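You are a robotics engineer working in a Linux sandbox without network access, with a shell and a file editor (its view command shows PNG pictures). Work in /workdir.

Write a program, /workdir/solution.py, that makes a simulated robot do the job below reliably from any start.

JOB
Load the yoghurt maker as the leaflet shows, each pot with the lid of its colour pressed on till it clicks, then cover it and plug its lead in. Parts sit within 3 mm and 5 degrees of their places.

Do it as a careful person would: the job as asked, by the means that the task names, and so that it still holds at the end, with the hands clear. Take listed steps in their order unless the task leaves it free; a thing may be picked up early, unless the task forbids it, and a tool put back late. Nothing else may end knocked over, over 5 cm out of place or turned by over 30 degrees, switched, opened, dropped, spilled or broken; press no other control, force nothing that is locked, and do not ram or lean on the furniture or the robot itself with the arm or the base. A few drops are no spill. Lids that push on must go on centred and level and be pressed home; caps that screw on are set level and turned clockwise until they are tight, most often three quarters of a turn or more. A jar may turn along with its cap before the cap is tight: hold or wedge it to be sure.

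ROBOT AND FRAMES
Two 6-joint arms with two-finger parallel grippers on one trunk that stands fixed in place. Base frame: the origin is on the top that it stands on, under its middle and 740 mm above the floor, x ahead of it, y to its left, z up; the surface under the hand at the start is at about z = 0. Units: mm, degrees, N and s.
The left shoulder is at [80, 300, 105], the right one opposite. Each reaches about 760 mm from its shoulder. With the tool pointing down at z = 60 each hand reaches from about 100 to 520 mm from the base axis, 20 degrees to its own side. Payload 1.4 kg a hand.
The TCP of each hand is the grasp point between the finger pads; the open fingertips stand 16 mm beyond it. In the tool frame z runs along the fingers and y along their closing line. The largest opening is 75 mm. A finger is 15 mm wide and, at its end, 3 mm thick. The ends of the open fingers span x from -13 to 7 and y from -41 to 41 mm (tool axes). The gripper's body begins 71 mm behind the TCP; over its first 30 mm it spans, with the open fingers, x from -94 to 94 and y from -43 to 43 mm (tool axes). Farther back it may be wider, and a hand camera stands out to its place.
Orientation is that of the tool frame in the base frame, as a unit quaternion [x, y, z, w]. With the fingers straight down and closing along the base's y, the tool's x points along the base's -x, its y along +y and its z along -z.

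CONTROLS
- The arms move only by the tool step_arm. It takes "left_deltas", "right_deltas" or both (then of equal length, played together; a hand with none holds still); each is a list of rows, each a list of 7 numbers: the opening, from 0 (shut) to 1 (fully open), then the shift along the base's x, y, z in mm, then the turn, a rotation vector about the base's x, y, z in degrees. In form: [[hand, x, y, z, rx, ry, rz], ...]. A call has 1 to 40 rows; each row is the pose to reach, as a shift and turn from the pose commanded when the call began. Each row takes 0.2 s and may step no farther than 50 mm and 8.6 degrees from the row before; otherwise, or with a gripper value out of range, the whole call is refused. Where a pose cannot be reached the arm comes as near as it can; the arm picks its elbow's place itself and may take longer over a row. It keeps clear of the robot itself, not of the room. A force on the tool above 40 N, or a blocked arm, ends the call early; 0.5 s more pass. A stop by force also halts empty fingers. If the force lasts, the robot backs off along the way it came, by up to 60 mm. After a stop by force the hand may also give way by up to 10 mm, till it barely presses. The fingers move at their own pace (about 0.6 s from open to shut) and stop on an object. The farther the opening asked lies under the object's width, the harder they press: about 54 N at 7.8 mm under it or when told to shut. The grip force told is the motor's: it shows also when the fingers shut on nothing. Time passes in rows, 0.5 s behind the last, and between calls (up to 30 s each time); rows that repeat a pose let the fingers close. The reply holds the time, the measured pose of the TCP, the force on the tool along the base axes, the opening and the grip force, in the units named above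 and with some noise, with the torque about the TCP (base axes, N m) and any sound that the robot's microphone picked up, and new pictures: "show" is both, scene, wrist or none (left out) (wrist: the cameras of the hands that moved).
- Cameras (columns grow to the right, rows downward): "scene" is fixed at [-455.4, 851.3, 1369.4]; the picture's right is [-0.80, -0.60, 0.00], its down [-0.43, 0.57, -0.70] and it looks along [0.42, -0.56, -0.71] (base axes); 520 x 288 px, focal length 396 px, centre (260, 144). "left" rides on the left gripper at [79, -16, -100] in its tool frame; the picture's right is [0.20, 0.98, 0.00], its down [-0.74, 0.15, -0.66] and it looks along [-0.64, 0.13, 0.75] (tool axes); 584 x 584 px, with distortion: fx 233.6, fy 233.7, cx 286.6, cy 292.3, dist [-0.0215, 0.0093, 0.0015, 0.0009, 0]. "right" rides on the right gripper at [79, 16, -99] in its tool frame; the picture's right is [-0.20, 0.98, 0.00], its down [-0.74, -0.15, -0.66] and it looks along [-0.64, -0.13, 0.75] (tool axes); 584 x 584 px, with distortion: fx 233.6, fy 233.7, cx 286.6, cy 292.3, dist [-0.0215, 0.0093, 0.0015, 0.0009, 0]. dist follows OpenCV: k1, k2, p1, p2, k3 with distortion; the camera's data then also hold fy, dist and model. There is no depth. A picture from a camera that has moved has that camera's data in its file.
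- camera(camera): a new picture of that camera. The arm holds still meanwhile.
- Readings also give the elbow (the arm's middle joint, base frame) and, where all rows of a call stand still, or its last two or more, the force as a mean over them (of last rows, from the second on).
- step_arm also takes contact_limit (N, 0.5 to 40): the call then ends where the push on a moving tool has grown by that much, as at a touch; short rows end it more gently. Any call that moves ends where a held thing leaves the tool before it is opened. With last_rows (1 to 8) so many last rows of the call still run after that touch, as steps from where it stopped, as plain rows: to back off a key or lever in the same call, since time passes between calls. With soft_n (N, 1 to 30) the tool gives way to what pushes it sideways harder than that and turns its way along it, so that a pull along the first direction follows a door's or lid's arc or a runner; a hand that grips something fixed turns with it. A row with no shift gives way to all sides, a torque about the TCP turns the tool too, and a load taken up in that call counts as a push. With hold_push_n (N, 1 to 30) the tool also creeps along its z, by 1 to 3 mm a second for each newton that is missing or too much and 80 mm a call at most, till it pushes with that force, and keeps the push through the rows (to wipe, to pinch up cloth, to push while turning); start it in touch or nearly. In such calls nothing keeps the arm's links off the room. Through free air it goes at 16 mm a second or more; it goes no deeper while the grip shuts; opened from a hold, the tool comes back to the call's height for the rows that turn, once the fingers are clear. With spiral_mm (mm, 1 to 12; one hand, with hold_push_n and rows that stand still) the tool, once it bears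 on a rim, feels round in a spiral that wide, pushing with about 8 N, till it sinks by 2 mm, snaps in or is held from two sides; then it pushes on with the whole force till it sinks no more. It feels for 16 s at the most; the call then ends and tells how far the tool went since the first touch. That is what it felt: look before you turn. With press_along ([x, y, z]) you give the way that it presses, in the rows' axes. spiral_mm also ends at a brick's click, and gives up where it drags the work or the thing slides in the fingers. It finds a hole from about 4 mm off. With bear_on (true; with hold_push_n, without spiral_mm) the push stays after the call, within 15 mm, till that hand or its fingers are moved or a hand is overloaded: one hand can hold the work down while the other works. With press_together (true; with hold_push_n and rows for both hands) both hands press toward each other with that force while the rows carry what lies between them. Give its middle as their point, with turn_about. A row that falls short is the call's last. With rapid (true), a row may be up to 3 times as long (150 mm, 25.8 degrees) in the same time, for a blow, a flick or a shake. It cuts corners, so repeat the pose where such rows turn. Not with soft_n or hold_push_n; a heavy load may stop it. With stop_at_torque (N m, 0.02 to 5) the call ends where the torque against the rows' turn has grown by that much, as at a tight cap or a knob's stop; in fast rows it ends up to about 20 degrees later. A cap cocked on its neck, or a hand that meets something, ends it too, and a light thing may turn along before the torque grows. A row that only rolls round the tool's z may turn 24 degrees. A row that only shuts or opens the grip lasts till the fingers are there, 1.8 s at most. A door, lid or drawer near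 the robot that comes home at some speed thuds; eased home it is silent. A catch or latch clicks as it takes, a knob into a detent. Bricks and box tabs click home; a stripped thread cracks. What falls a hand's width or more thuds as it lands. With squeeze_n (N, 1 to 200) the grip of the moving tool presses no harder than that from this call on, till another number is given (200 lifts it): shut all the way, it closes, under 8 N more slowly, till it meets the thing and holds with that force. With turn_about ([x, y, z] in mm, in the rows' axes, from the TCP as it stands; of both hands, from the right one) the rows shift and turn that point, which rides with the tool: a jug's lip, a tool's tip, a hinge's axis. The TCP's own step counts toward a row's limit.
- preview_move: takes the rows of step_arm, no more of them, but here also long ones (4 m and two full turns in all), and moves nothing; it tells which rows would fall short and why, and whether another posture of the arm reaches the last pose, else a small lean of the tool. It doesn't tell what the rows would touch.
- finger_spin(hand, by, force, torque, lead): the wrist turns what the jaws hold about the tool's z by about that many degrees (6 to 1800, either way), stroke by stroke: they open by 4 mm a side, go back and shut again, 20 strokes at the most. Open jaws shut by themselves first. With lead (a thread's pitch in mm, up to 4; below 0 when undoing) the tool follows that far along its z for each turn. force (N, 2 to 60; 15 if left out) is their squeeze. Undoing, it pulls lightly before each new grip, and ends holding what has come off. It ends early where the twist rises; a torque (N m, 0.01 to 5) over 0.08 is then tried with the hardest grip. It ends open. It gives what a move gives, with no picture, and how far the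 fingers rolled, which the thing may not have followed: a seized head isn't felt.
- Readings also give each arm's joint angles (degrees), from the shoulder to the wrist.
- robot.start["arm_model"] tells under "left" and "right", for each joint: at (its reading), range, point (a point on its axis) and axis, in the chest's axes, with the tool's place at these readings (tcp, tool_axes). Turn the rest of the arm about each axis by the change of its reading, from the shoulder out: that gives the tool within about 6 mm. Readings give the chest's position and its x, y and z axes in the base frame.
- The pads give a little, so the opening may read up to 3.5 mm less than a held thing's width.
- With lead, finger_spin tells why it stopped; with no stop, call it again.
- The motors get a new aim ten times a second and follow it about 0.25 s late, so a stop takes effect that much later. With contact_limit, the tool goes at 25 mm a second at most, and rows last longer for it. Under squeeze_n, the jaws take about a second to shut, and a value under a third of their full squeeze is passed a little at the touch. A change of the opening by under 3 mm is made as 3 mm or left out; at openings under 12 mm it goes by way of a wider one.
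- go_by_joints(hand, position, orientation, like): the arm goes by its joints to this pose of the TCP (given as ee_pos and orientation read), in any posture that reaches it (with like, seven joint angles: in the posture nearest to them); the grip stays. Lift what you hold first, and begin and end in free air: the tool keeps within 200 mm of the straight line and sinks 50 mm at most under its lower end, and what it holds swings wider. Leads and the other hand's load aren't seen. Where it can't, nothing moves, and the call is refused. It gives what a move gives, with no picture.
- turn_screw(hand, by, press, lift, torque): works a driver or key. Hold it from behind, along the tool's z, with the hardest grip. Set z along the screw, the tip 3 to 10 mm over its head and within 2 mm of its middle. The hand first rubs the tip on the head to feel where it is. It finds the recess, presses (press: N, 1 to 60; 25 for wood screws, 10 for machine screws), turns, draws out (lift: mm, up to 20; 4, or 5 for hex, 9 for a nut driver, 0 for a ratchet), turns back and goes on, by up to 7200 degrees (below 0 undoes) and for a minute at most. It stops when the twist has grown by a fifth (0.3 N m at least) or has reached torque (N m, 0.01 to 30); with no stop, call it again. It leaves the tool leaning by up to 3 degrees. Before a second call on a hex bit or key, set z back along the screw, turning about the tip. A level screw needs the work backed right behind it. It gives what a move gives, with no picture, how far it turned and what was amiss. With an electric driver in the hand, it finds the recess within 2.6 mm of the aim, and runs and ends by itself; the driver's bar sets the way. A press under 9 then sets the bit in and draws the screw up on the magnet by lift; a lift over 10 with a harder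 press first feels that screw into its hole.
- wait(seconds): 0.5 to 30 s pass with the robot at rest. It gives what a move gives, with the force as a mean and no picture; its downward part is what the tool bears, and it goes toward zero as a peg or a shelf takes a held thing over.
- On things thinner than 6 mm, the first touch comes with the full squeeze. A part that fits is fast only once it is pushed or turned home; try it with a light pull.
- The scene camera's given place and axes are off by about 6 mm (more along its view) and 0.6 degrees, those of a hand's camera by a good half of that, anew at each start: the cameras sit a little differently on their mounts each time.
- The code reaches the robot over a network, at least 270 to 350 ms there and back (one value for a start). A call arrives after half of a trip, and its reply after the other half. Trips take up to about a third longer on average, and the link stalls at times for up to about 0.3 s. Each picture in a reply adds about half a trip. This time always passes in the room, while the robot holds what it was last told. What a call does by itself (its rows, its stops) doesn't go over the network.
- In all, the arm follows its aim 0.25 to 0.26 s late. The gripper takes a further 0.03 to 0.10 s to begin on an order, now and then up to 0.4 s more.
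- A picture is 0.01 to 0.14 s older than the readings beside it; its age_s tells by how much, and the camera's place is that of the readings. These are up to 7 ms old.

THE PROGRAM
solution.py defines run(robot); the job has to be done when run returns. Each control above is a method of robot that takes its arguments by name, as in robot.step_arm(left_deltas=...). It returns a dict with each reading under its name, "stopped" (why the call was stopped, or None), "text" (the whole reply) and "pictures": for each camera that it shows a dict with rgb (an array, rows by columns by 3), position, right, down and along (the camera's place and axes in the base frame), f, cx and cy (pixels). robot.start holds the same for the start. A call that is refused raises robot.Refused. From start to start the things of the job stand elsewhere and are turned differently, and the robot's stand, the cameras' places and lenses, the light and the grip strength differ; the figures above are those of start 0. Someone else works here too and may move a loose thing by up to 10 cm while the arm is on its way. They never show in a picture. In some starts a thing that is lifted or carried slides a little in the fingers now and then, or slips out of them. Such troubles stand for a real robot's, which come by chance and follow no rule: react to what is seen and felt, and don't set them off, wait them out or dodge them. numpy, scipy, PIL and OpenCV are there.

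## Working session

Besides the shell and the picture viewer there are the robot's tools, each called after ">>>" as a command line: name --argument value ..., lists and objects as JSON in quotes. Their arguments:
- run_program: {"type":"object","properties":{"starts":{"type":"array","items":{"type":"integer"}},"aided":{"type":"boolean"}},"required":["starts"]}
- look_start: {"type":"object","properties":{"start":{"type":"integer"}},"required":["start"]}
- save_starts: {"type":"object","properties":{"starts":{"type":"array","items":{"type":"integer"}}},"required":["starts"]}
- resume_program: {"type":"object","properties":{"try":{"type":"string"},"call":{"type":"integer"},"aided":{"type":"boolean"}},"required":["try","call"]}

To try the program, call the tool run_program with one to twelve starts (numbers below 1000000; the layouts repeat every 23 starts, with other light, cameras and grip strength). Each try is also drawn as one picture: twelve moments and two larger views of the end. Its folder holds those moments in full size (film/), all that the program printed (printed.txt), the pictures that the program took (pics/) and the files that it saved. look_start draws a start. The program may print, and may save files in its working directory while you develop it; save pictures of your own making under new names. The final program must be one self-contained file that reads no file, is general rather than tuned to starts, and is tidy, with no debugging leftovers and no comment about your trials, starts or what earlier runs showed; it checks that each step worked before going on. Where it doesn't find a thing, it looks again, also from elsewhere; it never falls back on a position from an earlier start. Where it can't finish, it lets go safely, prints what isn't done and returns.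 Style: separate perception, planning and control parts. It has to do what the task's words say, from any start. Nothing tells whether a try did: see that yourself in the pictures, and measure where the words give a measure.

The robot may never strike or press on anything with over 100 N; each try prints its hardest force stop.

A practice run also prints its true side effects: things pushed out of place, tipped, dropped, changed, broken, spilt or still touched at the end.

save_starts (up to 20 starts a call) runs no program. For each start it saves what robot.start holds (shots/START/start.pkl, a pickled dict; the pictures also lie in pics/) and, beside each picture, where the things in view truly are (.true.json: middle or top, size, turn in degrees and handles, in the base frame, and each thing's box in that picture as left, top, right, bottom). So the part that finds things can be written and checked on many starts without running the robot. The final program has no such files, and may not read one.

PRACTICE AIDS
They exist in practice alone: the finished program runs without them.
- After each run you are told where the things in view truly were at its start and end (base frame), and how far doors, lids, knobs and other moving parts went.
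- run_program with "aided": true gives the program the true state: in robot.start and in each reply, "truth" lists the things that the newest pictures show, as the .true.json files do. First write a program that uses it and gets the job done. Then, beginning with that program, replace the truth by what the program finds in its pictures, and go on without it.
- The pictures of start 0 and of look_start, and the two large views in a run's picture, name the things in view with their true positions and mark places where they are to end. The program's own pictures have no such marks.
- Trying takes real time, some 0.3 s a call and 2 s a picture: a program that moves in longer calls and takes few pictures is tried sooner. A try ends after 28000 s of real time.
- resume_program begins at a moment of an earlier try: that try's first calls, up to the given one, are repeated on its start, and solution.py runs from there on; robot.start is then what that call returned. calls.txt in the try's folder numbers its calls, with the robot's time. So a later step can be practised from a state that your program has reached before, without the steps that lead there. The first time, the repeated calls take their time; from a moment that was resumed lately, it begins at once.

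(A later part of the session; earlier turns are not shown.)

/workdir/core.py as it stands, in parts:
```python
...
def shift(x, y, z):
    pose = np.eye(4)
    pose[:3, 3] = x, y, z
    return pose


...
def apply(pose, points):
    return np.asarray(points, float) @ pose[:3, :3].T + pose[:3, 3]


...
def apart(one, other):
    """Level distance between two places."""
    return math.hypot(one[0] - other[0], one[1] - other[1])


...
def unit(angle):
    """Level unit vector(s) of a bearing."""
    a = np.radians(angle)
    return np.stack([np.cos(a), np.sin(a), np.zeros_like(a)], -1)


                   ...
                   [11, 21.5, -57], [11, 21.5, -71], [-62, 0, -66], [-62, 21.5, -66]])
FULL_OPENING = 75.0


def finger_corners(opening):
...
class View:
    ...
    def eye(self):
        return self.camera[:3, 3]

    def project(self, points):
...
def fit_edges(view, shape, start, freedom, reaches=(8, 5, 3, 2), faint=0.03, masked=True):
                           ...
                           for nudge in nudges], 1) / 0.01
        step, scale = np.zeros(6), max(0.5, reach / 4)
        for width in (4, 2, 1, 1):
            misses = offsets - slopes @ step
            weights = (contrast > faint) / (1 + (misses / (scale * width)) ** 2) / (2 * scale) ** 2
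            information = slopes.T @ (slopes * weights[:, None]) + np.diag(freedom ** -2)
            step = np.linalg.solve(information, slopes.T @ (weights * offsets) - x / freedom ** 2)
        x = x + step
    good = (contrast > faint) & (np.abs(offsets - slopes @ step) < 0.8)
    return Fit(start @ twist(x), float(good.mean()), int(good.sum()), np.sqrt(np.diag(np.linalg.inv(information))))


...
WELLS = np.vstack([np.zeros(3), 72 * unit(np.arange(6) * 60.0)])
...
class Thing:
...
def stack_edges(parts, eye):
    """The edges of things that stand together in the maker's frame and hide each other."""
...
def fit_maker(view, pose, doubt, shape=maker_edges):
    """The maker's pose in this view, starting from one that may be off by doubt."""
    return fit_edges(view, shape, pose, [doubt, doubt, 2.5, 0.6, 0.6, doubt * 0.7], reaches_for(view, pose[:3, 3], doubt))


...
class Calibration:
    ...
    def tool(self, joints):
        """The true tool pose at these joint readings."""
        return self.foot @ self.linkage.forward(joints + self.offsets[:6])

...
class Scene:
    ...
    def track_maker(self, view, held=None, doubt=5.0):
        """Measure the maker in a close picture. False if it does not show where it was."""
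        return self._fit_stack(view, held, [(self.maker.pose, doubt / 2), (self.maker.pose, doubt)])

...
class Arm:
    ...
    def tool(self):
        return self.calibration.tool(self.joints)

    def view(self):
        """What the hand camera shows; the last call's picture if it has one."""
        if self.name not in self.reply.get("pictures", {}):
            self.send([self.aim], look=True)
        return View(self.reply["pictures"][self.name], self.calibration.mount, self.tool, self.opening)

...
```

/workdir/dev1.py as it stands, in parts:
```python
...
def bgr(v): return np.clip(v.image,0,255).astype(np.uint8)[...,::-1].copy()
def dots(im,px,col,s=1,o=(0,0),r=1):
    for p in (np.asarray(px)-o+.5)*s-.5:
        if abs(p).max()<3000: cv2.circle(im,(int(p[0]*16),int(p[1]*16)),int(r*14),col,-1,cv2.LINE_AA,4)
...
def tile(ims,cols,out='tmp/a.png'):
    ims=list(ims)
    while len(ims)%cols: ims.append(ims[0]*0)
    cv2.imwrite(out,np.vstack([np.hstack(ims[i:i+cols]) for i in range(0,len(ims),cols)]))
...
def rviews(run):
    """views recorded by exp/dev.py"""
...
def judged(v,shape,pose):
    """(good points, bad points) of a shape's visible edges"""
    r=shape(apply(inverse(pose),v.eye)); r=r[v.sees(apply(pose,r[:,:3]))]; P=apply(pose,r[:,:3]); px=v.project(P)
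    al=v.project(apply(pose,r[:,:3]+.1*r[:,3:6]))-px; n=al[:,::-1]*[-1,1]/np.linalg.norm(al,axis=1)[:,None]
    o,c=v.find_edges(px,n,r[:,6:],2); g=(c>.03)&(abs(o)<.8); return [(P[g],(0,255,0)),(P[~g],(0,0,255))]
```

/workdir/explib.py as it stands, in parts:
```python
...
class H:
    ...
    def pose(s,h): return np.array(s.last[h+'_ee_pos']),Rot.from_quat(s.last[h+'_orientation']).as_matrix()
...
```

```bash
cd /workdir && cat src/75_handle.py src/80_job.py
```

```text
# =============================================================================
# Control: handling things
# =============================================================================

class Handler:
    """Takes things and sets them down, checking each move by eye and by feel."""

    def __init__(self, arms, scene, planner):
        self.arms, self.scene, self.planner = arms, scene, planner
        self.way_back = None    # the shaft from which the held thing came

    def go(self, arm, end, then=(), look=True):
        opening = arm.opening if arm.load else arm.asked_opening
        arm.follow(self.planner.route(arm, end, opening, arm.load) + list(then), look)

    def park(self, arm):
        rest = stance(arm, -60 * arm.linkage.side, 190, 175, 3)
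        if apart(arm.tool[:3, 3], rest[:3, 3]) > 30:
            self.go(arm, rest, look=False)

    def travel(self, arm, end, opening=None, then=()):
        """Go to a pose at the height of travel, with the other arm out of the way, and look."""
        for other in self.arms:
            if other is not arm:
                self.park(other)
        if opening is not None:
            arm.asked_opening = opening
        self.go(arm, end, then)
        return arm.view()

    def descend(self, arm, shaft, height, opening=None):
        return self.travel(arm, shaft.top, opening, shaft.between(shaft.height, min(height, shaft.height)))

    def look_at(self, place, arm=None):
        view = self.travel(*self.planner.lookout(place, arm), FULL_OPENING)
        self.scene.take_in(view)
        return view

    def inspect(self, move):
        """Hover over a thing and measure it and its neighbours. False if it is not there."""
        view = self.travel(move.arm, move.pick.top, GRIPS[move.thing.kind].approach)
        self.scene.take_in(view)
        if move.thing in self.scene.loose and self.scene.confirm(view, move.thing, 8):
            return True
        self.scene.forget(move.thing)
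        return False

    def close_in(self, move, opening):
        """Come down near a thing and measure it again. Returns the shaft to it."""
        arm, thing, shaft = move.arm, move.thing, move.pick
        hold, top = inverse(thing.pose) @ shaft.pose, thing.place[2] + HEIGHT[thing.kind]
        near = max(top + 45 - shaft.pose[2, 3], top + 10 - (shaft.pose @ arm.calibration.mount)[2, 3])
        if not self.scene.confirm(self.descend(arm, shaft, near, opening), thing, 5):
            raise Trouble(f"the {thing.name} is no longer where it was")
        shaft = replace(shaft, pose=thing.pose @ hold)
        arm.settle(shaft.at(top + 22 - shaft.pose[2, 3]), within=1.0)
        return shaft

    def grip(self, arm, shaft, kind):
        """Sink to the foot of a shaft and shut the fingers on what is there."""
        if arm.sink(shaft) > 6:
            raise Trouble(f"the fingers met something on their way to the {kind}")
        arm.set_opening(0)
        if not arm.holds(kind):
            raise Trouble(f"the fingers missed the {kind}")

    def pick_up(self, move, lift=60.0):
        arm, thing = move.arm, move.thing
        shaft = self.close_in(move, GRIPS[thing.kind].approach)
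        self.grip(arm, shaft, thing.kind)
        arm.load, self.way_back = replace(thing, pose=pose_in_hand(arm.tool, thing)), shaft
        self.scene.lifted(thing)
        arm.nudge(shaft.at(20))
        arm.follow(shaft.between(30, min(lift, shaft.height)), look=True)
        self.check_load(arm)

    def check_load(self, arm):
        """Measure how the held thing sits in the fingers. Returns the picture, and the thing in the base frame."""
        view = arm.view()
        if not arm.holds(arm.load.kind):
            raise Trouble(f"the {arm.load.name} has slipped out of the fingers")
        measure_load(view, arm.load)
        return view, replace(arm.load, pose=view.tool @ arm.load.pose)

    def let_go(self, arm, shaft):
        """Open the fingers, rise from the thing and look."""
        arm.set_opening(GRIPS[arm.load.kind].release)
        arm.load = None
        arm.nudge(raised(arm.tool, 22))
        arm.follow(shaft.between(35, max(35.0, min(65.0, shaft.height))), look=True)
        return arm.view()

    def set_down(self, arm, shaft):
        """Stand the held thing on the table at the foot of a shaft."""
        self.descend(arm, shaft, 30)
        self.check_load(arm)
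        arm.settle(shaft.at(15), within=3.0)
        if arm.sink(shaft, beyond=20) > 15:
            raise Trouble(f"something is in the way of the {arm.load.name}")
        thing = replace(arm.load, pose=arm.tool @ arm.load.pose, error=4.0)
        thing.pose = standing(thing.place * [1, 1, 0], bearing(thing.pose[:, 0]))
        self.scene.loose.append(thing)
        self.let_go(arm, shaft)

    def stage(self, move):
        """Take a thing to a free place."""
        arm = move.arm
        self.pick_up(move)
        shaft = self.planner.drop_site(arm, arm.load, move.goal)
        if shaft:
            self.travel(arm, shaft.top)
            self.scene.take_in(*self.check_load(arm))
        if not shaft or not self.scene.has_room(arm.load, move.goal):
            shaft = self.way_back
        self.set_down(arm, shaft)

    def drag(self, move):
        """Draw a lid over the table under the shut fingertips."""
        arm, lid = move.arm, move.thing
        shaft = self.close_in(move, 0)
        lag = arm.aim[2, 3] - arm.read[2, 3]
        for _ in range(16):
            arm.send([raised(arm.aim, -3)] * 2)
            if arm.tool[2, 3] < shaft.pose[2, 3] + 4 and lag - (arm.aim[2, 3] - arm.read[2, 3]) > 4:
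                break
        way = (move.goal - lid.place) * [1, 1, 0]
        arm.send(line(arm.aim, shift(*way) @ arm.aim, 10))
        lid.pose, lid.error = shift(*(0.85 * way)) @ lid.pose, 12.0
        arm.follow(line(arm.tool, raised(arm.tool, 50)))
        self.look_at(lid.place, arm)

    def find_maker_again(self, arm, held=None, doubt=5.0):
        """Measure the maker from where the hand is; if it has been moved, look for it."""
        view = arm.view()
        if not (self.scene.track_maker(view, held, doubt) or self.scene.relocate_maker(view, held)):
            raise Trouble("the maker is not where it was")

    def turn_maker(self, angle, home):
        """Turn the empty maker by one stroke, and bring it back towards its home place."""
        move = self.planner.stroke(angle)
        arm, maker = move.arm, move.thing
        self.travel(arm, move.pick.top, GRIPS["maker"].approach)
        self.find_maker_again(arm, doubt=8)
        shaft = self.planner.stroke(angle).pick
        hold = inverse(maker.pose) @ shaft.pose
        self.descend(arm, shaft, 45)
        self.find_maker_again(arm)
        shaft = replace(shaft, pose=maker.pose @ hold)
        arm.settle(shaft.at(25), within=1.0)
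        self.grip(arm, shaft, "maker")
        hold, end = inverse(maker.pose) @ arm.tool, standing((*home[:2], maker.place[2]), bearing(maker.pose[:, 0]) + angle)
        for _ in range(2):
            arm.nudge(raised(maker.pose, 4) @ hold)
        for pose in line(maker.pose, end, 20, 12):
            arm.nudge(raised(pose, 4) @ hold)
        maker.pose = standing((*(arm.tool @ inverse(hold))[:2, 3], end[2, 3]), bearing((arm.tool @ inverse(hold))[:, 0]))
        arm.follow([maker.pose @ hold])
        arm.set_opening(GRIPS["maker"].release)
        arm.follow(self.planner.way_up(arm, hand_balls(arm, arm.opening)), look=True)
        self.find_maker_again(arm, doubt=12)

    def bring(self, arm, seat, entry):
        """Carry the held thing to the entry height over its seat in the maker. Returns the shaft to the seat."""
        def plan():
            shaft = self.planner.drop_site(arm, arm.load, apply(self.scene.maker.pose, seat))
            if shaft is None:
                raise Trouble(f"there is no room to fit the {arm.load.name} in this grip")
            return shaft

        self.travel(arm, plan().top)
        self.find_maker_again(arm, self.check_load(arm)[1], doubt=8)
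        shaft = plan()
        heading = bearing((shaft.pose @ arm.load.pose)[:, 0])
        self.descend(arm, shaft, entry + 12)
        for _ in range(3):
            self.find_maker_again(arm, self.check_load(arm)[1])
            shaft = replace(shaft, pose=standing(apply(self.scene.maker.pose, seat), heading) @ inverse(arm.load.pose))
            there = apart(arm.tool[:3, 3], shaft.at(entry)[:3, 3]) < 2.5 and arm.tool[2, 3] < shaft.pose[2, 3] + entry + 6
            arm.settle(shaft.at(entry))
            if there:
                break
        return shaft

    def press_home(self, arm, shaft):
        """Press the held lid down till it snaps on, and ease off. False if it does not."""
        lead, arm.snapped = arm.lead(), False
        if arm.sink(shaft, beyond=10) < 7:
            for force in range(9, 36, 3):
                if not arm.snapped:
                    arm.bear(shaft.pose, -UP, force, lead)
        arm.bear(shaft.pose, -UP, 0, lead)
        return arm.snapped

    def offer_plug(self, arm):
        """Carry the held plug low to just before the socket. Returns the tool's pose for the seated plug."""
        def seated():
            return self.scene.maker.pose @ PLUG_SEAT @ inverse(arm.load.pose)

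        def before(gap, height):
            return shift(*(gap * self.scene.maker.pose[:3, 0] + height * UP)) @ seated()

        arm.follow(sweep(arm.linkage.base, arm.tool, before(PLUG_NOSE + 22, 28), 15, 4), look=True)
        for height in (12, -4):
            if not self.scene.track_socket(*self.check_load(arm)):
                raise Trouble("the socket is not to be seen")
            arm.settle(before(PLUG_NOSE + 10, height), within=1.5)
        on_table = before(PLUG_NOSE + 10, -PLUG_SEAT[2, 3])
        level = arm.sink(Shaft(on_table, np.zeros((1, 3))), beyond=10)
        self.scene.track_socket(*self.check_load(arm))
        return raised(seated(), float(np.clip(level, -8, 8)))

    def push_plug(self, arm, seated):
        """Feel for the socket's mouth, push the plug in till it snaps, and ease off. False if it does not."""
        way, side = -self.scene.maker.pose[:3, 0], self.scene.maker.pose[:3, 1]
        arm.snapped = False
        for aside, above in ((0, 0), (0, 3), (0, -3), (2.5, 0), (-2.5, 0), (2.5, 3), (-2.5, 3), (2.5, -3), (-2.5, -3)):
            goal = shift(*(aside * side + above * UP)) @ seated
            start = shift(*(-(PLUG_NOSE + 3) * way)) @ goal
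            arm.nudge(start)
            arm.settle(start, within=0.6, rise=1.2)
            lead = arm.lead()
            for force in (1, 3, 6):
                arm.bear(goal, way, force, lead)
            if arm.short_of(goal, way) < PLUG_NOSE - 3:
                for force in range(9, 36, 3):
                    if not arm.snapped and arm.short_of(goal, way) > -10:
                        arm.bear(goal, way, force, lead)
            arm.bear(goal, way, 0, lead)
            if arm.snapped or arm.short_of(goal, way) < -5:
                break
        return arm.snapped

    def recover(self):
        """After trouble: rise clear, with the fingers open unless they still hold their load."""
        for arm in self.arms:
            if arm.load and not arm.holds(arm.load.kind):
                self.scene.hints.append(arm.tool[:3, 3] * [1, 1, 0])
                arm.load = None
            if not arm.load and arm.asked_opening == 0 and arm.opening > 3:
                arm.set_opening(min(FULL_OPENING, arm.opening + 14))
            if not arm.load or arm.load.kind != "plug":
                balls = np.vstack([hand_balls(arm, arm.opening), load_balls(arm.load)])
                arm.follow(self.planner.way_up(arm, balls))

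    def put_back(self):
        """Return whatever is held to where it came from."""
        for arm in self.arms:
            if arm.load:
                self.set_down(arm, self.way_back)


# =============================================================================
# The job
# =============================================================================

# As the leaflet shows: plain in the middle, then damson, then quince, which starts by the socket.
LEAFLET = [("white", 0), ("purple", 2), ("purple", 4), ("purple", 6), ("yellow", 1), ("yellow", 3), ("yellow", 5)]

# Stances (outward swing, radius, height, tilt) of a first and a second round of pictures.
SURVEYS = [[(40, 200, 250, 20), (-5, 200, 250, 20), (-50, 200, 250, 20), (-60, 170, 170, 3), (0, 190, 170, 3), (60, 190, 170, 3)],
           [(25, 330, 240, 30), (-25, 330, 240, 30), (-70, 260, 220, 20), (60, 190, 170, 3)]]


class Job:
    TRIES = 5

    def __init__(self, robot):
        self.robot = robot
        self.arms = [Arm(robot, "left"), Arm(robot, "right")]
        self.scene = Scene()
        self.planner = Planner(self.scene, self.arms)
        self.handler = Handler(self.arms, self.scene, self.planner)
        self.shots = {}

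    def steps(self):
        """The steps in their order, as (description, method, arguments)."""
        return ([("find the things", self.survey, ()), ("turn the socket towards the plug", self.face_socket, ())]
                + [(f"put a {colour} pot in well {well}", self.load_pot, (colour, well)) for colour, well in LEAFLET]
                + [(f"press a {colour} lid on the pot in well {well}", self.lid_pot, (colour, well)) for colour, well in LEAFLET]
                + [("put the cover on", self.put_cover_on, ()), ("plug the lead in", self.plug_in, ())])

    def survey(self):
        """Look round with both hands, calibrate the arms and map the table."""
        stances = SURVEYS[bool(self.shots)]
        for arm in self.arms:
            taken = []
            for swing, *rest in stances:
                self.handler.go(arm, stance(arm, -swing * arm.linkage.side, *rest))
                taken.append((arm.view(), arm.joints))
            arm.calibration.mount = measure_mount([view for view, _ in taken])
            for view, joints in taken:
                self.shots[View(view.picture, arm.calibration.mount, view.tool, view.opening)] = arm.calibration, joints
        maker = calibrate_by_survey(self.shots)
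        if maker is None:
            raise Trouble("the maker is not to be seen")
        self.scene.maker = Thing("maker", "white", maker)
        for view in self.shots:
            self.scene.take_in(view)

    def search(self, kind, colour, found):
        """Look where the thing was, behind the maker and all over the table, till found() gives something."""
        known = [thing.place for thing in self.scene.loose if (thing.kind, thing.colour) == (kind, colour)]
        maker = self.scene.maker.place
        behind = maker + 90 * unit(bearing(maker - self.planner.nearest_arm(maker).linkage.base))
        sweeps = [(arm.linkage.base + radius * unit(swing * arm.linkage.side), arm)
                  for arm in self.arms for radius, swing in ((450, 0), (450, 40), (300, 75), (420, -35), (280, -70), (620, 10))]
        places = [(place, None) for place in self.scene.hints[-2:][::-1] + known[:3] + [behind]] + sweeps
        self.scene.hints = []
        result = found()
        while not result and places:
            self.handler.look_at(*places.pop(0))
            result = found()
        if not result:
            raise Trouble(f"no {Thing(kind, colour, np.eye(4)).name} is to be found within reach")
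        return result

    def fetch(self, kind, colour, seat):
        """Get a thing into the hand that can fit it, by way of other places if need be. Returns that arm."""
        def next_move(things):
            goal = apply(self.scene.maker.pose, seat)
            return self.planner.next_move([(thing, goal) for thing in things])

        for _ in range(8):
            for arm in self.arms:
                if arm.load:
                    return arm
            move = self.search(kind, colour, lambda: next_move(self.scene.of_kind(kind, colour)))
            if not self.handler.inspect(move):
                continue
            better = next_move([move.thing])
            if better and better.arm is move.arm:
                {"fit": self.handler.pick_up, "stage": self.handler.stage, "drag": self.handler.drag}[better.action](better)
        raise Trouble(f"the {kind} could not be fetched")

    def find_plug(self):
        return self.search("plug", "dark", lambda: max(self.scene.of_kind("plug", "dark"), default=None,
                                                       key=lambda plug: plug.support))

    def face_socket(self):
        """While the maker is empty and light, turn it if the plug could not be pushed into its socket otherwise."""
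        self.handler.look_at(self.find_plug().place)
        maker, home = self.scene.maker, self.scene.maker.place.copy()
        left = self.planner.maker_turn(self.find_plug())
        for _ in range(10):
            if abs(left) < 7:
                return
            before = bearing(maker.pose[:, 0])
            self.handler.turn_maker(left / math.ceil(abs(left) / 45), home)
            left -= wrap(bearing(maker.pose[:, 0]) - before)
        raise Trouble("the maker does not turn")

    def fitted(self, arm, shaft, seat):
        """Let go of the thing in its seat, and see that it stays there."""
        part = replace(arm.load, pose=seat)
        if not self.scene.admit(self.handler.let_go(arm, shaft), part):
            raise Trouble(f"the {part.name} is not in its place")

    def load_pot(self, colour, well):
        seat = WELLS[well] + WELL_FLOOR * UP
        arm = self.fetch("pot", colour, seat)
        shaft = self.handler.bring(arm, seat, DECK - WELL_FLOOR + 10)
        if arm.sink(shaft, beyond=10) > 8:
            raise Trouble("the pot does not go into its well")
        self.fitted(arm, shaft, standing(seat))

    def lid_pot(self, colour, well):
        seat = WELLS[well] + LID_SEAT * UP
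        arm = self.fetch("lid", colour, seat)
        shaft = self.handler.bring(arm, seat, WELL_FLOOR + HEIGHT["pot"] - LID_SEAT + 8)
        if not self.handler.press_home(arm, shaft):
            raise Trouble("the lid does not click")
        self.fitted(arm, shaft, standing(seat))

    def put_cover_on(self):
        seat = DECK * UP
        arm = self.fetch("cover", "green", seat)
        shaft = self.handler.bring(arm, seat, LID_SEAT + HEIGHT["lid"] - DECK + 10)
        if arm.sink(shaft, beyond=10) > 5:
            raise Trouble("the cover does not go inside the rim")
        self.fitted(arm, shaft, standing(seat))

    def plug_in(self):
        arm = next((arm for arm in self.arms if arm.load), None)
        if arm is None:
            plug = self.find_plug()
            move = self.planner.plugging(plug, self.scene.maker.pose)
            move = move and self.handler.inspect(move) and self.planner.plugging(plug, self.scene.maker.pose)
            if not move:
                raise Trouble("the plug cannot be taken")
            self.handler.pick_up(move, lift=40)
            arm = move.arm
        seated = self.handler.offer_plug(arm)
        if not self.handler.push_plug(arm, seated):
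            raise Trouble("the plug does not click in")
        balls = hand_balls(arm, GRIPS["plug"].release)
        shaft = shaft_over(arm, seated, balls, self.planner.ceiling, 0) or Shaft(seated, np.zeros((1, 3)))
        self.fitted(arm, shaft, PLUG_SEAT)

    def quietly(self, action, *arguments):
        """Carry out an action. Returns the trouble that it ran into, or None."""
        try:
            action(*arguments)
        except (Trouble, self.robot.Refused) as trouble:
            return trouble
        return None

    def attempt(self, action, arguments):
        """Try a step, and again after trouble. Returns the last trouble if it never works."""
        for count in range(self.TRIES):
            trouble = self.quietly(action, *arguments)
            if trouble is None:
                break
            self.quietly(self.handler.recover)
            if count % 2:
                self.quietly(self.handler.put_back)
        return trouble

    def run(self):
        steps = self.steps()
        for index, (description, action, arguments) in enumerate(steps):
            trouble = self.attempt(action, arguments)
            if trouble:
                print(f"Could not {description}: {trouble}.")
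                print("Not done: " + "; ".join(step[0] for step in steps[index:]) + ".")
                self.quietly(self.handler.put_back)
                break
        else:
            print("The maker is loaded, covered and plugged in.")
        for arm in self.arms:
            self.quietly(self.handler.park, arm)


def run(robot):
    Job(robot).run()
```

```bash
cd /workdir && cat exp/dev.py mk build.py dev1.py py; ls runs | tail -5; cat tmp/x1.py
```

```text
import pickle,sys,os,copy,traceback,time as _time
np.set_printoptions(precision=1,suppress=True,linewidth=200)
RESUME=None
class Rec:
    def __init__(s,r,n=0): s.r=r; s.start=r.start; s.Refused=r.Refused; s.n=n; s.t=0; s.now=r.start.get('truth') or []; s.log=[]
    def __getattr__(s,n):
        def f(**k):
            o=getattr(s.r,n)(**k); s.n+=1; s.t=o.get('time_s',s.t); s.now=o.get('truth') or s.now
            x=[l for l in o['text'].split('\n') if not l.startswith(('left','right','time_s','chest','stops so far'))]
            if x: T('!',' | '.join(x)[:230])
            s.log.append((s.n,{a:b for a,b in o.items() if a not in('pictures','text')})); return o
        return f
REC=None; TR=[]; VIEWS=[]; JOB=None
def T(*a): TR.append(f'{REC.n} {REC.t:.0f}s '+' '.join(str(round(x,2)) if isinstance(x,float) else str(x) for x in a))
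def tru(kind,near):
    nm={'pot':'yoghurt pot','lid':'lid','cover':'cover','plug':'plug','maker':'maker'}[kind]
    c=[t for t in REC.now if t['name'].endswith(nm)]
    if not c: return None
    t=min(c,key=lambda t:length(np.array(t['centre'])-near)); P=np.array(t['centre'],float)
    if kind=='maker': return apply(standing(P*[1,1,0],t['yaw']+180),[-9.5,-4.2,0]),wrap(t['yaw']+180)
    return P-[0,0,HEIGHT[kind]/2],t['tilt']
def wrapm(cls,name,after):
    old=getattr(cls,name)
    def f(self,*a,**k):
        r=old(self,*a,**k); after(self,r,*a,**k); return r
    setattr(cls,name,f)
FITS=[]
_fe=fit_edges
def fit_edges(*a,**k):
    f=_fe(*a,**k); FITS.append(f); del FITS[:-4]; return f
fs=lambda n=1:' '.join(f'{f.share:.2f}/{f.count}' for f in FITS[-n:])
def dsc(a,p): return f"t{lean(p@DOWN):.0f}/{wrap(bearing(np.cross(p[:3,1],UP))-bearing(p[:3,3]-a.linkage.base)):.0f}"
def onview(a,v):
    S=JOB.scene; VIEWS.append(dict(n=REC.n,arm=a.name,pic={k:x for k,x in v.picture.items() if k!='rgb'},mount=v.mount,tool=v.tool,opening=v.opening,load=copy.deepcopy(a.load),maker=copy.deepcopy(S.maker),fitted=copy.deepcopy(S.fitted),loose=copy.deepcopy(S.loose),truth=REC.now,by=sys._getframe(3).f_code.co_name))
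wrapm(Arm,'view',onview)
wrapm(Scene,'confirm',lambda s,r,v,t,d:T(' confirm',t.name,r,t.place,fs(),tru(t.kind,t.place)))
wrapm(Scene,'track_maker',lambda s,r,*a:T(' maker',r,s.maker.place,bearing(s.maker.pose[:,0]),fs(2),tru('maker',s.maker.place)))
wrapm(Scene,'relocate_maker',lambda s,r,*a:T(' RELOCATE',r,s.maker.place))
wrapm(Scene,'track_socket',lambda s,r,*a:T(' socket',r,apply(s.maker.pose,[133,0,0]),fs(2)))
wrapm(Scene,'admit',lambda s,r,v,p:T(' admit',r,fs(),FITS[-1].pose[:3,3]-s.on_maker(p).place,tru(p.kind,s.on_maker(p).place)))
def onload(s,r,a):
    G=inverse(a.load.pose); T(' load',apply(G,[0,0,9]),'pitch',lean(G@DOWN),'lean',lean(r[1].pose),r[1].place,fs(2),'w',a.opening,tru(a.load.kind,r[1].place))
wrapm(Handler,'check_load',onload)
wrapm(Arm,'sink',lambda a,r,sh,**k:T(' sink',float(r),'off',difference(sh.pose,a.tool)[:2],'F',a.force))
wrapm(Arm,'bear',lambda a,r,g,w,F,l:T('  bear',F,difference(g,a.tool),a.force,a.snapped))
wrapm(Planner,'next_move',lambda s,m,t:T('plan',len(t),*((m.action,m.arm.name,m.thing.name,m.thing.place,dsc(m.arm,m.pick.pose),m.goal,float(m.cost)) if m else ())))
wrapm(Planner,'maker_turn',lambda s,r,p:T('turn',r,p.place,bearing(p.pose[:,0])))
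wrapm(Planner,'lookout',lambda s,r,p,a=None:T('lookout',p))
wrapm(Job,'survey',lambda s,r:T('survey',s.scene.maker.place,[a.calibration.offsets for a in s.arms],' '.join(f'{t.colour[0]}{t.kind[:2]}{t.support:.1f}@{t.place[0]:.0f},{t.place[1]:.0f}' for t in s.scene.loose)))
def onq(s,r,action,*a):
    if r: T('TROUBLE',action.__name__,r); print(REC.n,action.__name__,a if action.__name__!='park' else '',str(r)[:100])
wrapm(Job,'quietly',onq)
_att=Job.attempt; STATES={}
def att(self,action,args):
    i=[(s[1].__name__,s[2]) for s in _steps(self)].index((action.__name__,args)); T('STEP',i,action.__name__,args,f'cpu{_time.process_time():.0f}')
    STATES[i]=pickle.dumps(dict(n=REC.n,scene={k:([vars(t) for t in v] if k in('loose','fitted') else vars(v) if k=='maker' and v else v) for k,v in vars(self.scene).items()},arms=[(a.calibration.offsets,a.calibration.mount,a.aim,a.asked_opening) for a in self.arms]))
    return _att(self,action,args)
Job.attempt=att; _steps=Job.steps
def run(robot):
    global REC,JOB
    REC=Rec(robot)
    if RESUME:
        st=pickle.loads(pickle.load(open(f'/workdir/runs/{RESUME[0]}/states.pkl','rb'))[RESUME[1]]); REC.n=st['n']
        REC.start=dict(robot.start,pictures={h:dict(position=[0,0,0],right=[1,0,0],down=[0,1,0],along=[0,0,1]) for h in('left','right')})
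    JOB=Job(REC)
    if RESUME:
        for k,v in st['scene'].items(): setattr(JOB.scene,k,[Thing(**t) for t in v] if k in('loose','fitted') else Thing(**v) if k=='maker' else v)
        for a,(o,m,aim,op) in zip(JOB.arms,st['arms']): a.calibration.adopt(o); a.calibration.mount=m; a.aim=aim; a.asked_opening=op; a.reply=dict(a.reply,pictures={})
        Job.steps=lambda s:_steps(s)[RESUME[1]:RESUME[2]]
    try: JOB.run()
    except Exception: print(traceback.format_exc()[-900:])
    finally:
        open('trace.txt','w').write('\n'.join(TR)+'\n'); pickle.dump(STATES,open('states.pkl','wb'))
        pickle.dump(([{k:(vars(x) if isinstance(x,Thing) else [vars(t) for t in x] if k in('loose','fitted') else x) for k,x in v.items()} for v in VIEWS],REC.log),open('views.pkl','wb'))
        print('calls',REC.n,'time',REC.t,'cpu',round(_time.process_time()))
#!/bin/bash
# ./mk            -> dev build;  ./mk RUN FIRST LAST -> dev build that resumes at step FIRST
cd /workdir; python3 build.py exp/dev.py $EXTRA
if [ -n "$1" ]; then sed -i "s/^RESUME=None/RESUME=('$1',$2,${3:-99})/" solution.py; grep -m1 "STEP $2 " runs/$1/trace.txt; fi
import sys,glob
parts=sorted(glob.glob('/workdir/src/*.py'))
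txt=''.join(open(p).read() for p in parts).rstrip()+'\n'
open('/workdir/core.py','w').write(txt)
if len(sys.argv)>1:
    for f in sys.argv[1:]:
        if f!='final': txt+='\n\n'+open(f).read()
    open('/workdir/solution.py','w').write(txt)
import os,pickle,glob,json,time,sys
os.system('python3 /workdir/build.py')
from core import *
np.set_printoptions(precision=2,suppress=True,linewidth=200)
def readpose(o,h):
    T=shift(*o[h+'_ee_pos']); T[:3,:3]=Rotation.from_quat(o[h+'_orientation']).as_matrix(); return T
def campose(p):
    T=shift(*p['position']); T[:3,:3]=Rotation.from_matrix(np.array([p['right'],p['down'],p['along']]).T).as_matrix(); return T
def rawview(o,h):
    T=readpose(o,h); p=o['pictures'][h]; return View(p,inverse(T)@campose(p),T,o[h+'_grip_width'])
def bgr(v): return np.clip(v.image,0,255).astype(np.uint8)[...,::-1].copy()
def dots(im,px,col,s=1,o=(0,0),r=1):
    for p in (np.asarray(px)-o+.5)*s-.5:
        if abs(p).max()<3000: cv2.circle(im,(int(p[0]*16),int(p[1]*16)),int(r*14),col,-1,cv2.LINE_AA,4)
def crop(v,P,half=60,size=400,sets=(),label=None,raw=False):
    c=np.round(v.project(np.array(P))).astype(int); o=c-half
    src=v.picture['rgb'][...,::-1] if raw else bgr(v)
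    im=np.pad(src,((600,600),(600,600),(0,0)))[o[1]+600:o[1]+600+2*half,o[0]+600:o[0]+600+2*half]
    im=cv2.resize(im,(size,size),interpolation=cv2.INTER_CUBIC)
    for pts,col in sets: dots(im,v.project(pts),col,size/2/half,o)
    im=im[::-1,::-1].copy()
    if label: cv2.putText(im,str(label),(3,14),0,.5,(0,0,255),1)
    return im
def outline(v,shape,pose):
    r=shape(apply(inverse(pose),v.eye)); P=apply(pose,r[:,:3]); return P[v.sees(P)] if len(P) else P
def tile(ims,cols,out='tmp/a.png'):
    ims=list(ims)
    while len(ims)%cols: ims.append(ims[0]*0)
    cv2.imwrite(out,np.vstack([np.hstack(ims[i:i+cols]) for i in range(0,len(ims),cols)]))
def views_of(run,cal='runs/011_start1/cal.pkl',h='right'):
    ex=pickle.load(open(cal,'rb')); L=pickle.load(open(f'runs/{run}/log.pkl','rb'))[0]; i=int(h=='right')
    c=Calibration(Linkage(h)); c.adopt(ex['off'][i]); out=[]
    for n,o in enumerate(L):
        if h in o.get('pictures',{}) and h+'_ee_pos' in o:
            v=View(o['pictures'][h],ex['mount'][i],c.tool(c.linkage.joints(readpose(o,h))),o[h+'_grip_width']); v.n=n; v.o=o; out.append(v)
    return out,ex['M']
def rectify(v,pose,u,w,res=.1):
    """picture warped on the plane pose @ (u,w,0)"""
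    U,W=np.meshgrid(np.arange(*u,res),np.arange(w[1],w[0],-res)); px=v.project(apply(pose,np.dstack([U,W,0*U])))
    im=np.clip(v.sample(v.image,px,cv2.INTER_CUBIC),0,255); im=((im/255)**.7*255).astype(np.uint8)[...,::-1].copy()
    for x in range(int(np.ceil(u[0]/5)*5),int(u[1]),5):
        X=int((x-u[0])/res); im[::6,X]=(0,0,255); cv2.putText(im,str(x),(X,10),0,.35,(0,255,255))
    for y in range(int(np.ceil(w[0]/5)*5)+5,int(w[1]),5):
        Y=int((w[1]-y)/res); im[Y,::6]=(0,0,255); cv2.putText(im,str(y),(0,Y),0,.35,(0,255,255))
    return im
def rviews(run):
    """views recorded by exp/dev.py"""
    d=glob.glob(f'runs/{run}*')[0]; V,log=pickle.load(open(d+'/views.pkl','rb')); out={}; off=0
    F=sorted(glob.glob(d+'/pics/*.png')); F=[f for f in F if not os.path.basename(f).startswith('000')]
    keys=list(dict.fromkeys((x['n'],x['arm']) for x in V)); byn={(int(os.path.basename(f).split('_')[0]),os.path.basename(f).split('_')[1][:-4]):f for f in F}
    if not all(k in byn for k in keys):
        ks=sorted(byn); idx={}
        for k in keys:
            x=[x for x in V if (x['n'],x['arm'])==k][0]
            idx[k]=min((q for q in ks if q[1]==k[1]),key=lambda q:length(np.subtract(json.load(open(byn[q][:-4]+'.json'))['position'],x['pic']['position'])))
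        byn={k:byn[q] for k,q in idx.items()}
    for x in V:
        k=(x['n'],x['arm'])
        if x['n'] in out: out[x['n']].bys.append(x['by']); continue
        v=View(dict(x['pic'],rgb=cv2.imread(byn[k])[...,::-1].copy()),x['mount'],x['tool'],x['opening']); v.n=x['n']; v.bys=[x['by']]; v.truth=x['truth']; v.arm=x['arm']
        S=Scene(); S.maker=x['maker'] and Thing(**x['maker']); S.fitted=[Thing(**t) for t in x['fitted']]; S.loose=[Thing(**t) for t in x['loose']]; v.scene=S; v.load=x['load'] and Thing(**x['load']); out[v.n]=v
    return out
def judged(v,shape,pose):
    """(good points, bad points) of a shape's visible edges"""
    r=shape(apply(inverse(pose),v.eye)); r=r[v.sees(apply(pose,r[:,:3]))]; P=apply(pose,r[:,:3]); px=v.project(P)
    al=v.project(apply(pose,r[:,:3]+.1*r[:,3:6]))-px; n=al[:,::-1]*[-1,1]/np.linalg.norm(al,axis=1)[:,None]
    o,c=v.find_edges(px,n,r[:,6:],2); g=(c>.03)&(abs(o)<.8); return [(P[g],(0,255,0)),(P[~g],(0,0,255))]
#!/bin/bash
rm -f /workdir/tmp/a.png
OMP_NUM_THREADS=1 OPENBLAS_NUM_THREADS=1 PYTHONPATH=/workdir:$PYTHONPATH exec python3 "$@"
018_start1
019_start21
020_start21
021_start21
022_start1
from dev1 import *
V=rviews('022'); ims=[]
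for n,P,c in ((109,(402,-684,0),'purple'),(113,(405,-685,4),'purple'),(208,None,'yellow'),(15,(427,-570,2),'white')):
    v=V[n]; S=v.scene
    th=Thing('pot',c,standing(P)) if P else min([t for t in S.loose if t.kind=='pot'],key=lambda t:apart(t.place,v.tool[:3,3]))
    for dz in (-5,4):
        ray=(v.eye-th.place-40*UP); st=shift(*(ray/ray[2]*dz))@th.pose
        f=fit_edges(v,th.edges,st,[3,3,3,0,0,0],(6,4,3,2,2)); print(n,f.pose[:3,3],f.share,f.count)
        ims.append(crop(v,th.place+[0,0,35],70,440,judged(v,th.edges,f.pose),label=f'{n} {f.share:.2f} z{f.pose[2,3]:.1f}'))
tile(ims,4)
```

```bash
cd /workdir && cat > tmp/x2.py <<'E'
from dev1 import *
V,log=pickle.load(open('runs/022_start1/views.pkl','rb'))
L=dict(log)
seen=set()
for x in V:
    if x['n'] in seen: continue
    seen.add(x['n'])
    n=x['n']; h=x['arm']
    if n in (15,107,108,109,110,111,112,113,206,207,208,209,210,211,212):
        print(n,x['by'],x['pic'].get('age_s'),L[n]['time_s'],L[n][h+'_ee_pos'],L[n].get(h+'_joint angles'))
print([ (x['n'],x['pic'].get('age_s')) for x in V][:60])
E
./py tmp/x2.py; grep -n "" runs/022_start1/trace.txt | sed -n '55,75p'; sed -n '105,114p' runs/022_start1/calls.txt | cut -c1-300
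```

```text
15 descend 0.107 91.0 [425.3, -558.3, 106.0] [-36.1, 39.4, 0.0, 55.0, 72.6, 87.2, -1.6]
108 fitted 0.101 248.8 [357.0, -368.7, 133.5] [-12.6, 2.5, 0.0, 99.3, 65.8, 101.1, 43.8]
109 inspect 0.11 255.3 [396.4, -666.7, 138.7] [-48.2, 52.9, 0.0, 23.8, 82.9, 87.4, -1.4]
110 descend 0.095 258.4 [397.3, -667.4, 97.2] [-48.2, 50.4, 0.0, 38.3, 73.5, 87.3, -1.5]
113 inspect 0.097 263.8 [392.8, -661.2, 129.4] [-48.1, 53.1, 0.0, 25.4, 83.6, 87.4, -1.5]
207 fitted 0.108 427.6 [296.0, -333.8, 131.4] [-10.0, -10.3, 0.0, 111.7, 65.6, 82.9, -17.2]
208 inspect 0.097 432.8 [524.2, -480.8, 133.1] [-22.2, 54.3, 0.0, 22.3, 83.8, 86.5, -2.5]
209 descend 0.101 436.0 [515.5, -477.9, 89.7] [-22.3, 46.7, 0.0, 46.6, 69.6, 86.5, -2.5]
212 inspect 0.108 441.8 [519.3, -479.7, 130.2] [-22.3, 54.4, 0.0, 22.8, 84.6, 86.6, -2.5]
[(1, 0.09), (2, 0.112), (3, 0.1), (4, 0.096), (5, 0.093), (6, 0.081), (7, 0.089), (8, 0.115), (9, 0.097), (10, 0.112), (11, 0.093), (12, 0.113), (13, 0.099), (14, 0.096), (15, 0.107), (27, 0.109), (28, 0.102), (28, 0.102), (28, 0.102), (29, 0.111), (29, 0.111), (29, 0.111), (31, 0.11), (31, 0.11), (41, 0.087), (42, 0.099), (43, 0.088), (55, 0.088), (56, 0.094), (56, 0.094), (56, 0.094), (57, 0.099), (57, 0.099), (57, 0.099), (61, 0.084), (61, 0.084), (73, 0.087), (74, 0.09), (75, 0.097), (90, 0.113), (91, 0.11), (91, 0.11), (91, 0.11), (92, 0.112), (92, 0.112), (92, 0.112), (95, 0.108), (95, 0.108), (108, 0.101), (109, 0.11), (110, 0.095), (113, 0.097), (114, 0.098), (130, 0.102), (131, 0.114), (131, 0.114), (131, 0.114), (132, 0.098), (132, 0.098), (132, 0.098)]
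55:110 258s  confirm purple pot False [ 396.8 -677.4   -6.7] 0.14/10 (array([ 405., -678.,    0.]), 0)
56:110 258s TROUBLE load_pot the purple pot is no longer where it was
57:112 262s plan 1 fit right purple pot [ 396.8 -677.4   -6.7] t20/0 [ 417.6 -269.8   24.8] 1.57
58:113 264s  confirm purple pot True [ 405.1 -685.2    4.1] 0.89/66 (array([ 405., -678.,    0.]), 0)
59:113 264s plan 1 fit right purple pot [ 405.1 -685.2    4.1] t20/0 [ 417.6 -269.8   24.8] 1.87
60:114 267s  confirm purple pot True [ 403.5 -684.4    1.9] 0.89/66 (array([ 405., -678.,    0.]), 0)
61:127 284s  sink 0.12 off [-0.4  0.3] F [ 2.6 -3.6  1. ]
62:130 289s  load [-1.2  0.3 36.4] pitch 19.24 lean 0.57 [ 401.9 -682.9   64.5] 0.93/51 0.95/52 w 53.3 (array([ 404., -676.,   61.]), 0)
63:131 295s  load [-0.6  0.2 35.6] pitch 18.76 lean 0.21 [ 415.3 -269.1  118. ] 0.56/31 0.69/35 w 53.3 (array([ 414., -262.,  116.]), 1)
64:131 295s  maker True [ 356.5 -306.1    0.8] 89.76 0.62/161 0.61/158 (array([ 357.2, -302.5,    0. ]), 90.0)
65:132 298s  load [-1.3  0.3 36.4] pitch 19.07 lean 1.47 [ 414.7 -270.8   64.5] 0.81/44 0.80/43 w 53.3 (array([ 413., -264.,   64.]), 2)
66:132 298s  maker True [ 357.  -305.9    0.7] 89.59 0.62/135 0.65/140 (array([ 357.2, -302.5,    0. ]), 90.0)
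67:135 302s  load [-1.2  0.3 36.4] pitch 19.17 lean 0.41 [ 419.4 -270.5   54.3] 0.81/44 0.81/44 w 53.3 (array([ 417., -265.,   53.]), 1)
68:135 302s  maker True [ 356.9 -305.     1.4] 89.73 0.62/122 0.60/119 (array([ 357.2, -302.5,    0. ]), 90.0)
69:144 314s  sink -1.23 off [-0.7 -0.1] F [-1.7 -0.9  8.6]
70:147 318s  admit True 0.82/61 [-1.8 -1.  -1.5] (array([ 416., -264.,   24.]), 0)
71:147 318s STEP 6 load_pot ('yellow', 1) cpu31
72:147 318s plan 3 fit right yellow pot [ 135.8 -592.2    0. ] t15/0 [ 357.2 -233.    25.4] 1.82
73:148 325s  confirm yellow pot True [ 137.7 -590.     1.5] 0.82/59 (array([ 140., -585.,    0.]), 0)
74:148 325s plan 1 fit right yellow pot [ 137.7 -590.     1.5] t15/0 [ 357.2 -233.    25.4] 1.82
75:149 328s  confirm yellow pot True [ 137.9 -590.8    2. ] 0.89/64 (array([ 140., -585.,    0.]), 0)
105 244.0 s step_arm
106 245.6 s step_arm
107 247.1 s step_arm
108 248.8 s step_arm
109 255.3 s step_arm
110 258.4 s step_arm
111 260.1 s step_arm
112 261.8 s step_arm
113 263.8 s step_arm
114 267.0 s step_arm
```

```bash
cd /workdir && cat > tmp/x3.py <<'E'
from dev1 import *
V=rviews('022'); ims=[]
ns=[n for n,v in V.items() if 'bring' in v.bys or 'find_maker_again' in v.bys]
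print(ns)
for n in (ns[0],ns[2],ns[18],ns[20],ns[-3],ns[-1]):
    v=V[n]; S=v.scene
    held=replace(v.load,pose=v.tool@v.load.pose)
    S.track_maker(v,held)
    parts=[Thing('maker','white',np.eye(4))]+[p for p in S.fitted if p.kind in('pot','lid')]
    v.blockers=[held.blocker]
    J=judged(v,lambda e:stack_edges(parts,e),S.maker.pose)
    im=bgr(v); im=cv2.resize(im,None,fx=1.2,fy=1.2,interpolation=cv2.INTER_CUBIC)
    for P,c in J: dots(im,v.project(P),c,1.2,r=1.3)
    im=im[:520][::-1,::-1].copy(); cv2.putText(im,f'{n} {len(J[0][0])}/{len(J[1][0])}',(5,15),0,.6,(0,0,255),2); ims.append(im)
tile(ims,3)
E
./py tmp/x3.py
```

```text
[28, 29, 31, 56, 57, 61, 91, 92, 95, 131, 132, 135, 162, 163, 166, 192, 193, 197, 230, 231, 234, 256, 257, 259, 283, 284, 286, 310, 311, 313, 337, 338, 340, 364, 365, 368, 390, 391, 394, 422, 423, 425, 451, 452, 457]
```

View /workdir/tmp/a.png

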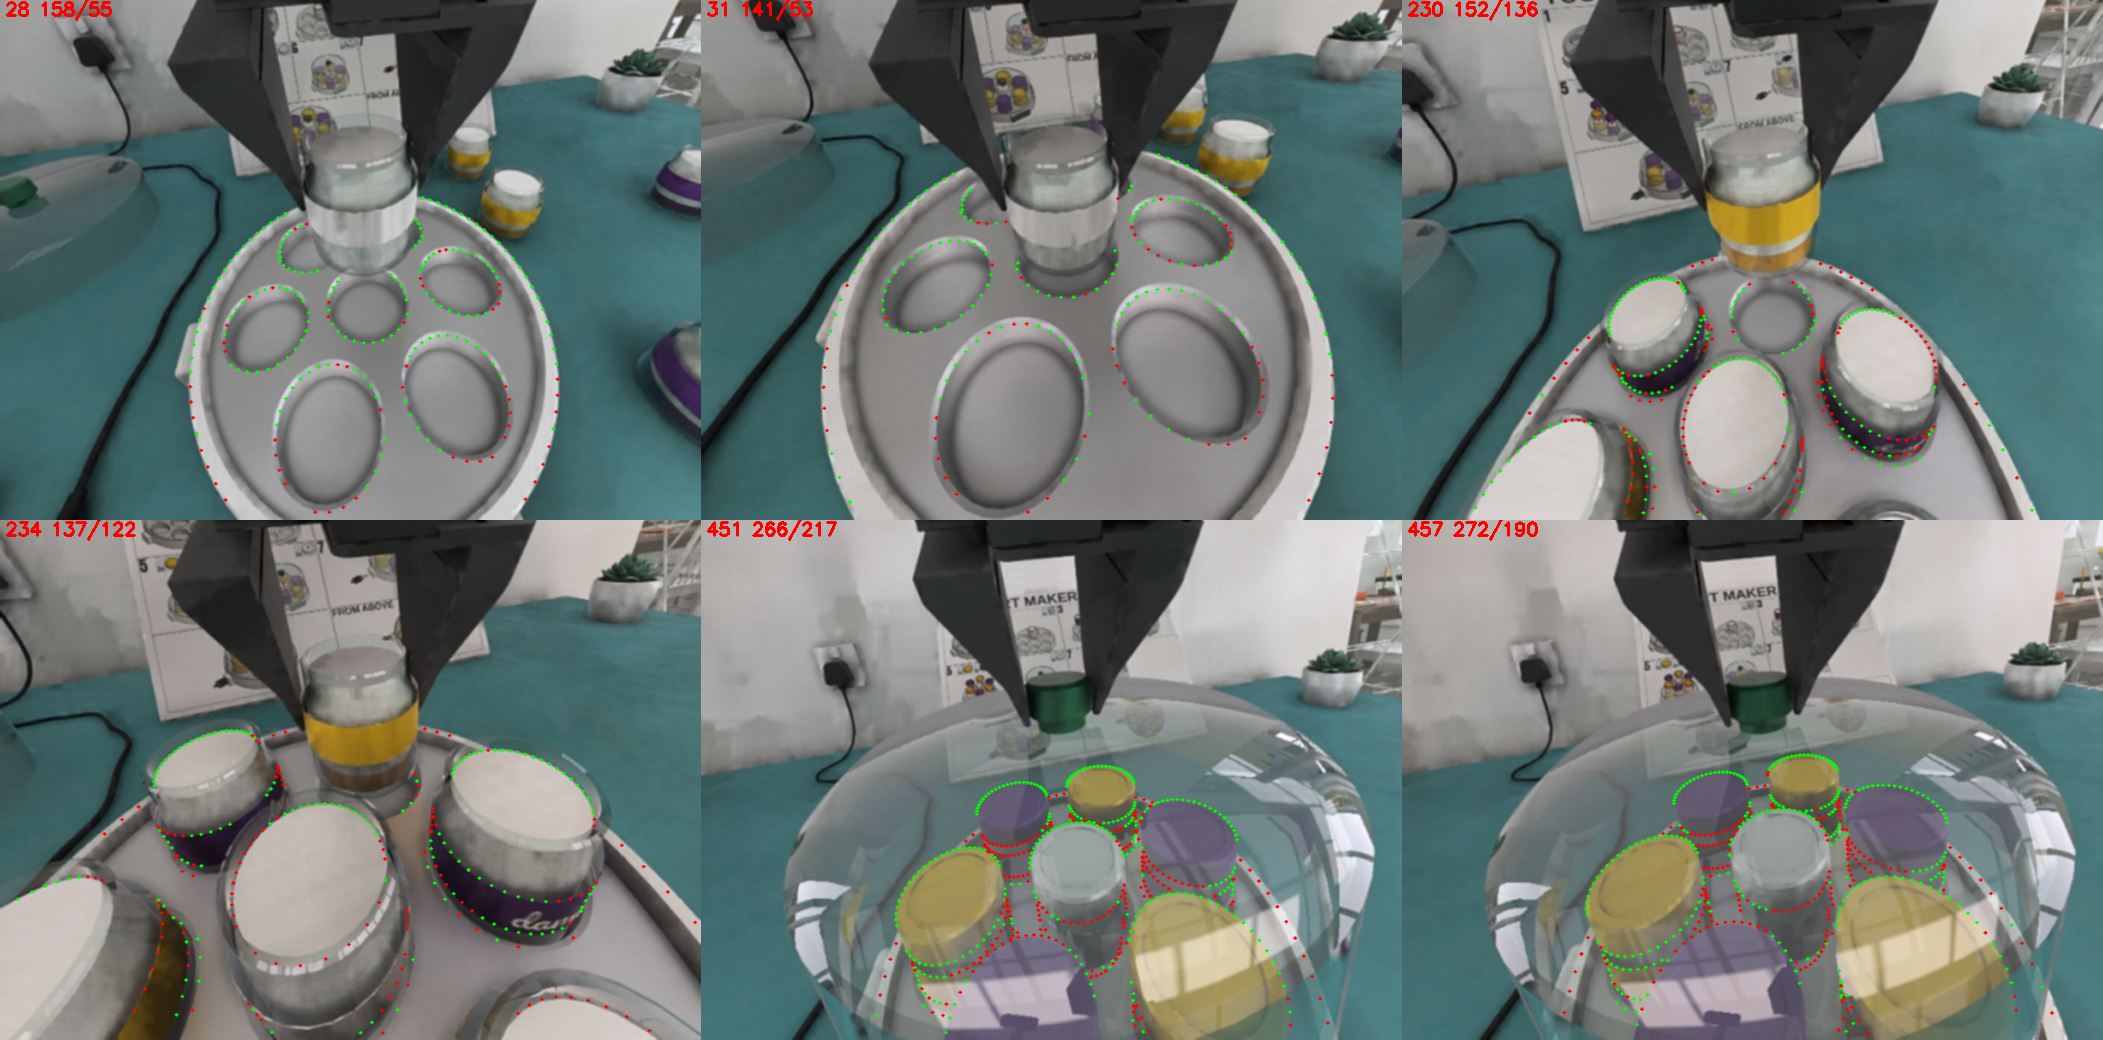

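```bash
cd /workdir && python3 - <<'E'
import re
p='src/30_view.py'; s=open(p).read()
s=s.replace("""    good = (contrast > faint) & (np.abs(offsets - slopes @ step) < 0.8)
""","""    tolerance = np.clip(PLAY * view.focal[0] / np.linalg.norm(apply(pose, points) - view.eye, axis=1), 0.8, 1.6)
    good = (contrast > faint) & (np.abs(offsets - slopes @ step) < tolerance)
""")
s=s.replace("FULL_OPENING = 75.0\n","FULL_OPENING = 75.0\nPLAY = 0.7      # how far a true edge may lie from that of its shape\n")
open(p,'w').write(s)
E
cat > tmp/x4.py <<'E'
from dev1 import *
import core
V=rviews('022')
ns=[n for n,v in V.items() if 'bring' in v.bys or 'find_maker_again' in v.bys]
rng=np.random.default_rng(0)
for n in ns[::2]:
    v=V[n]; S=v.scene
    held=replace(v.load,pose=v.tool@v.load.pose)
    S.track_maker(v,held); M=S.maker.pose
    parts=[Thing('maker','white',np.eye(4))]+[p for p in S.fitted if p.kind in('pot','lid')]
    v.blockers=[held.blocker]; out=[]
    for play in (0,.7):
        core.PLAY=play
        f=fit_maker(v,M,3,lambda e:stack_edges(parts,e)); bad=[]
        for d in [w for w in WELLS[1:]]+[r*unit(rng.uniform(0,360)) for r in (15,20,30,45,60,90)]:
            g=fit_maker(v,M@shift(*d),8,lambda e:stack_edges(parts,e))
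            if apart(g.pose[:3,3],M[:3,3])>4: bad.append((round(g.share,2),g.count))
        out.append(f'{f.share:.2f}/{f.count} bad {max(bad)}')
    print(n,len(parts),out)
E
./py tmp/x4.py
```

```text
28 1 ['0.77/164 bad (0.57, 81)', '0.77/164 bad (0.57, 81)']
31 1 ['0.73/142 bad (0.64, 100)', '0.79/154 bad (0.65, 102)']
57 2 ['0.77/99 bad (0.6, 57)', '0.79/101 bad (0.6, 57)']
91 3 ['0.62/170 bad (0.57, 89)', '0.63/173 bad (0.57, 90)']
95 3 ['0.66/104 bad (0.37, 52)', '0.75/119 bad (0.39, 55)']
132 4 ['0.62/134 bad (0.41, 72)', '0.73/159 bad (0.42, 48)']
162 5 ['0.66/225 bad (0.27, 79)', '0.66/227 bad (0.27, 81)']
166 5 ['0.68/171 bad (0.28, 68)', '0.73/183 bad (0.33, 82)']
193 6 ['0.71/149 bad (0.28, 91)', '0.72/151 bad (0.41, 80)']
230 7 ['0.52/150 bad (0.46, 41)', '0.54/156 bad (0.46, 41)']
234 7 ['0.58/149 bad (0.41, 55)', '0.71/182 bad (0.44, 59)']
257 8 ['0.55/226 bad (0.3, 103)', '0.59/244 bad (0.35, 122)']
283 9 ['0.66/226 bad (0.29, 73)', '0.69/235 bad (0.29, 73)']
286 9 ['0.70/214 bad (0.3, 69)', '0.74/227 bad (0.3, 69)']
311 10 ['0.57/219 bad (0.25, 56)', '0.61/235 bad (0.27, 61)']
337 11 ['0.60/223 bad (0.29, 51)', '0.65/239 bad (0.32, 56)']
340 11 ['0.58/205 bad (0.27, 51)', '0.67/237 bad (0.3, 57)']
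365 12 ['0.73/299 bad (0.21, 90)', '0.75/309 bad (0.19, 81)']
390 13 ['0.73/277 bad (0.23, 87)', '0.76/290 bad (0.2, 77)']
394 13 ['0.77/260 bad (0.33, 108)', '0.81/273 bad (0.19, 71)']
423 14 ['0.50/207 bad (0.21, 49)', '0.58/241 bad (0.23, 54)']
451 15 ['0.56/272 bad (0.15, 66)', '0.57/275 bad (0.19, 94)']
457 15 ['0.60/279 bad (0.16, 67)', '0.61/284 bad (0.17, 68)']
```

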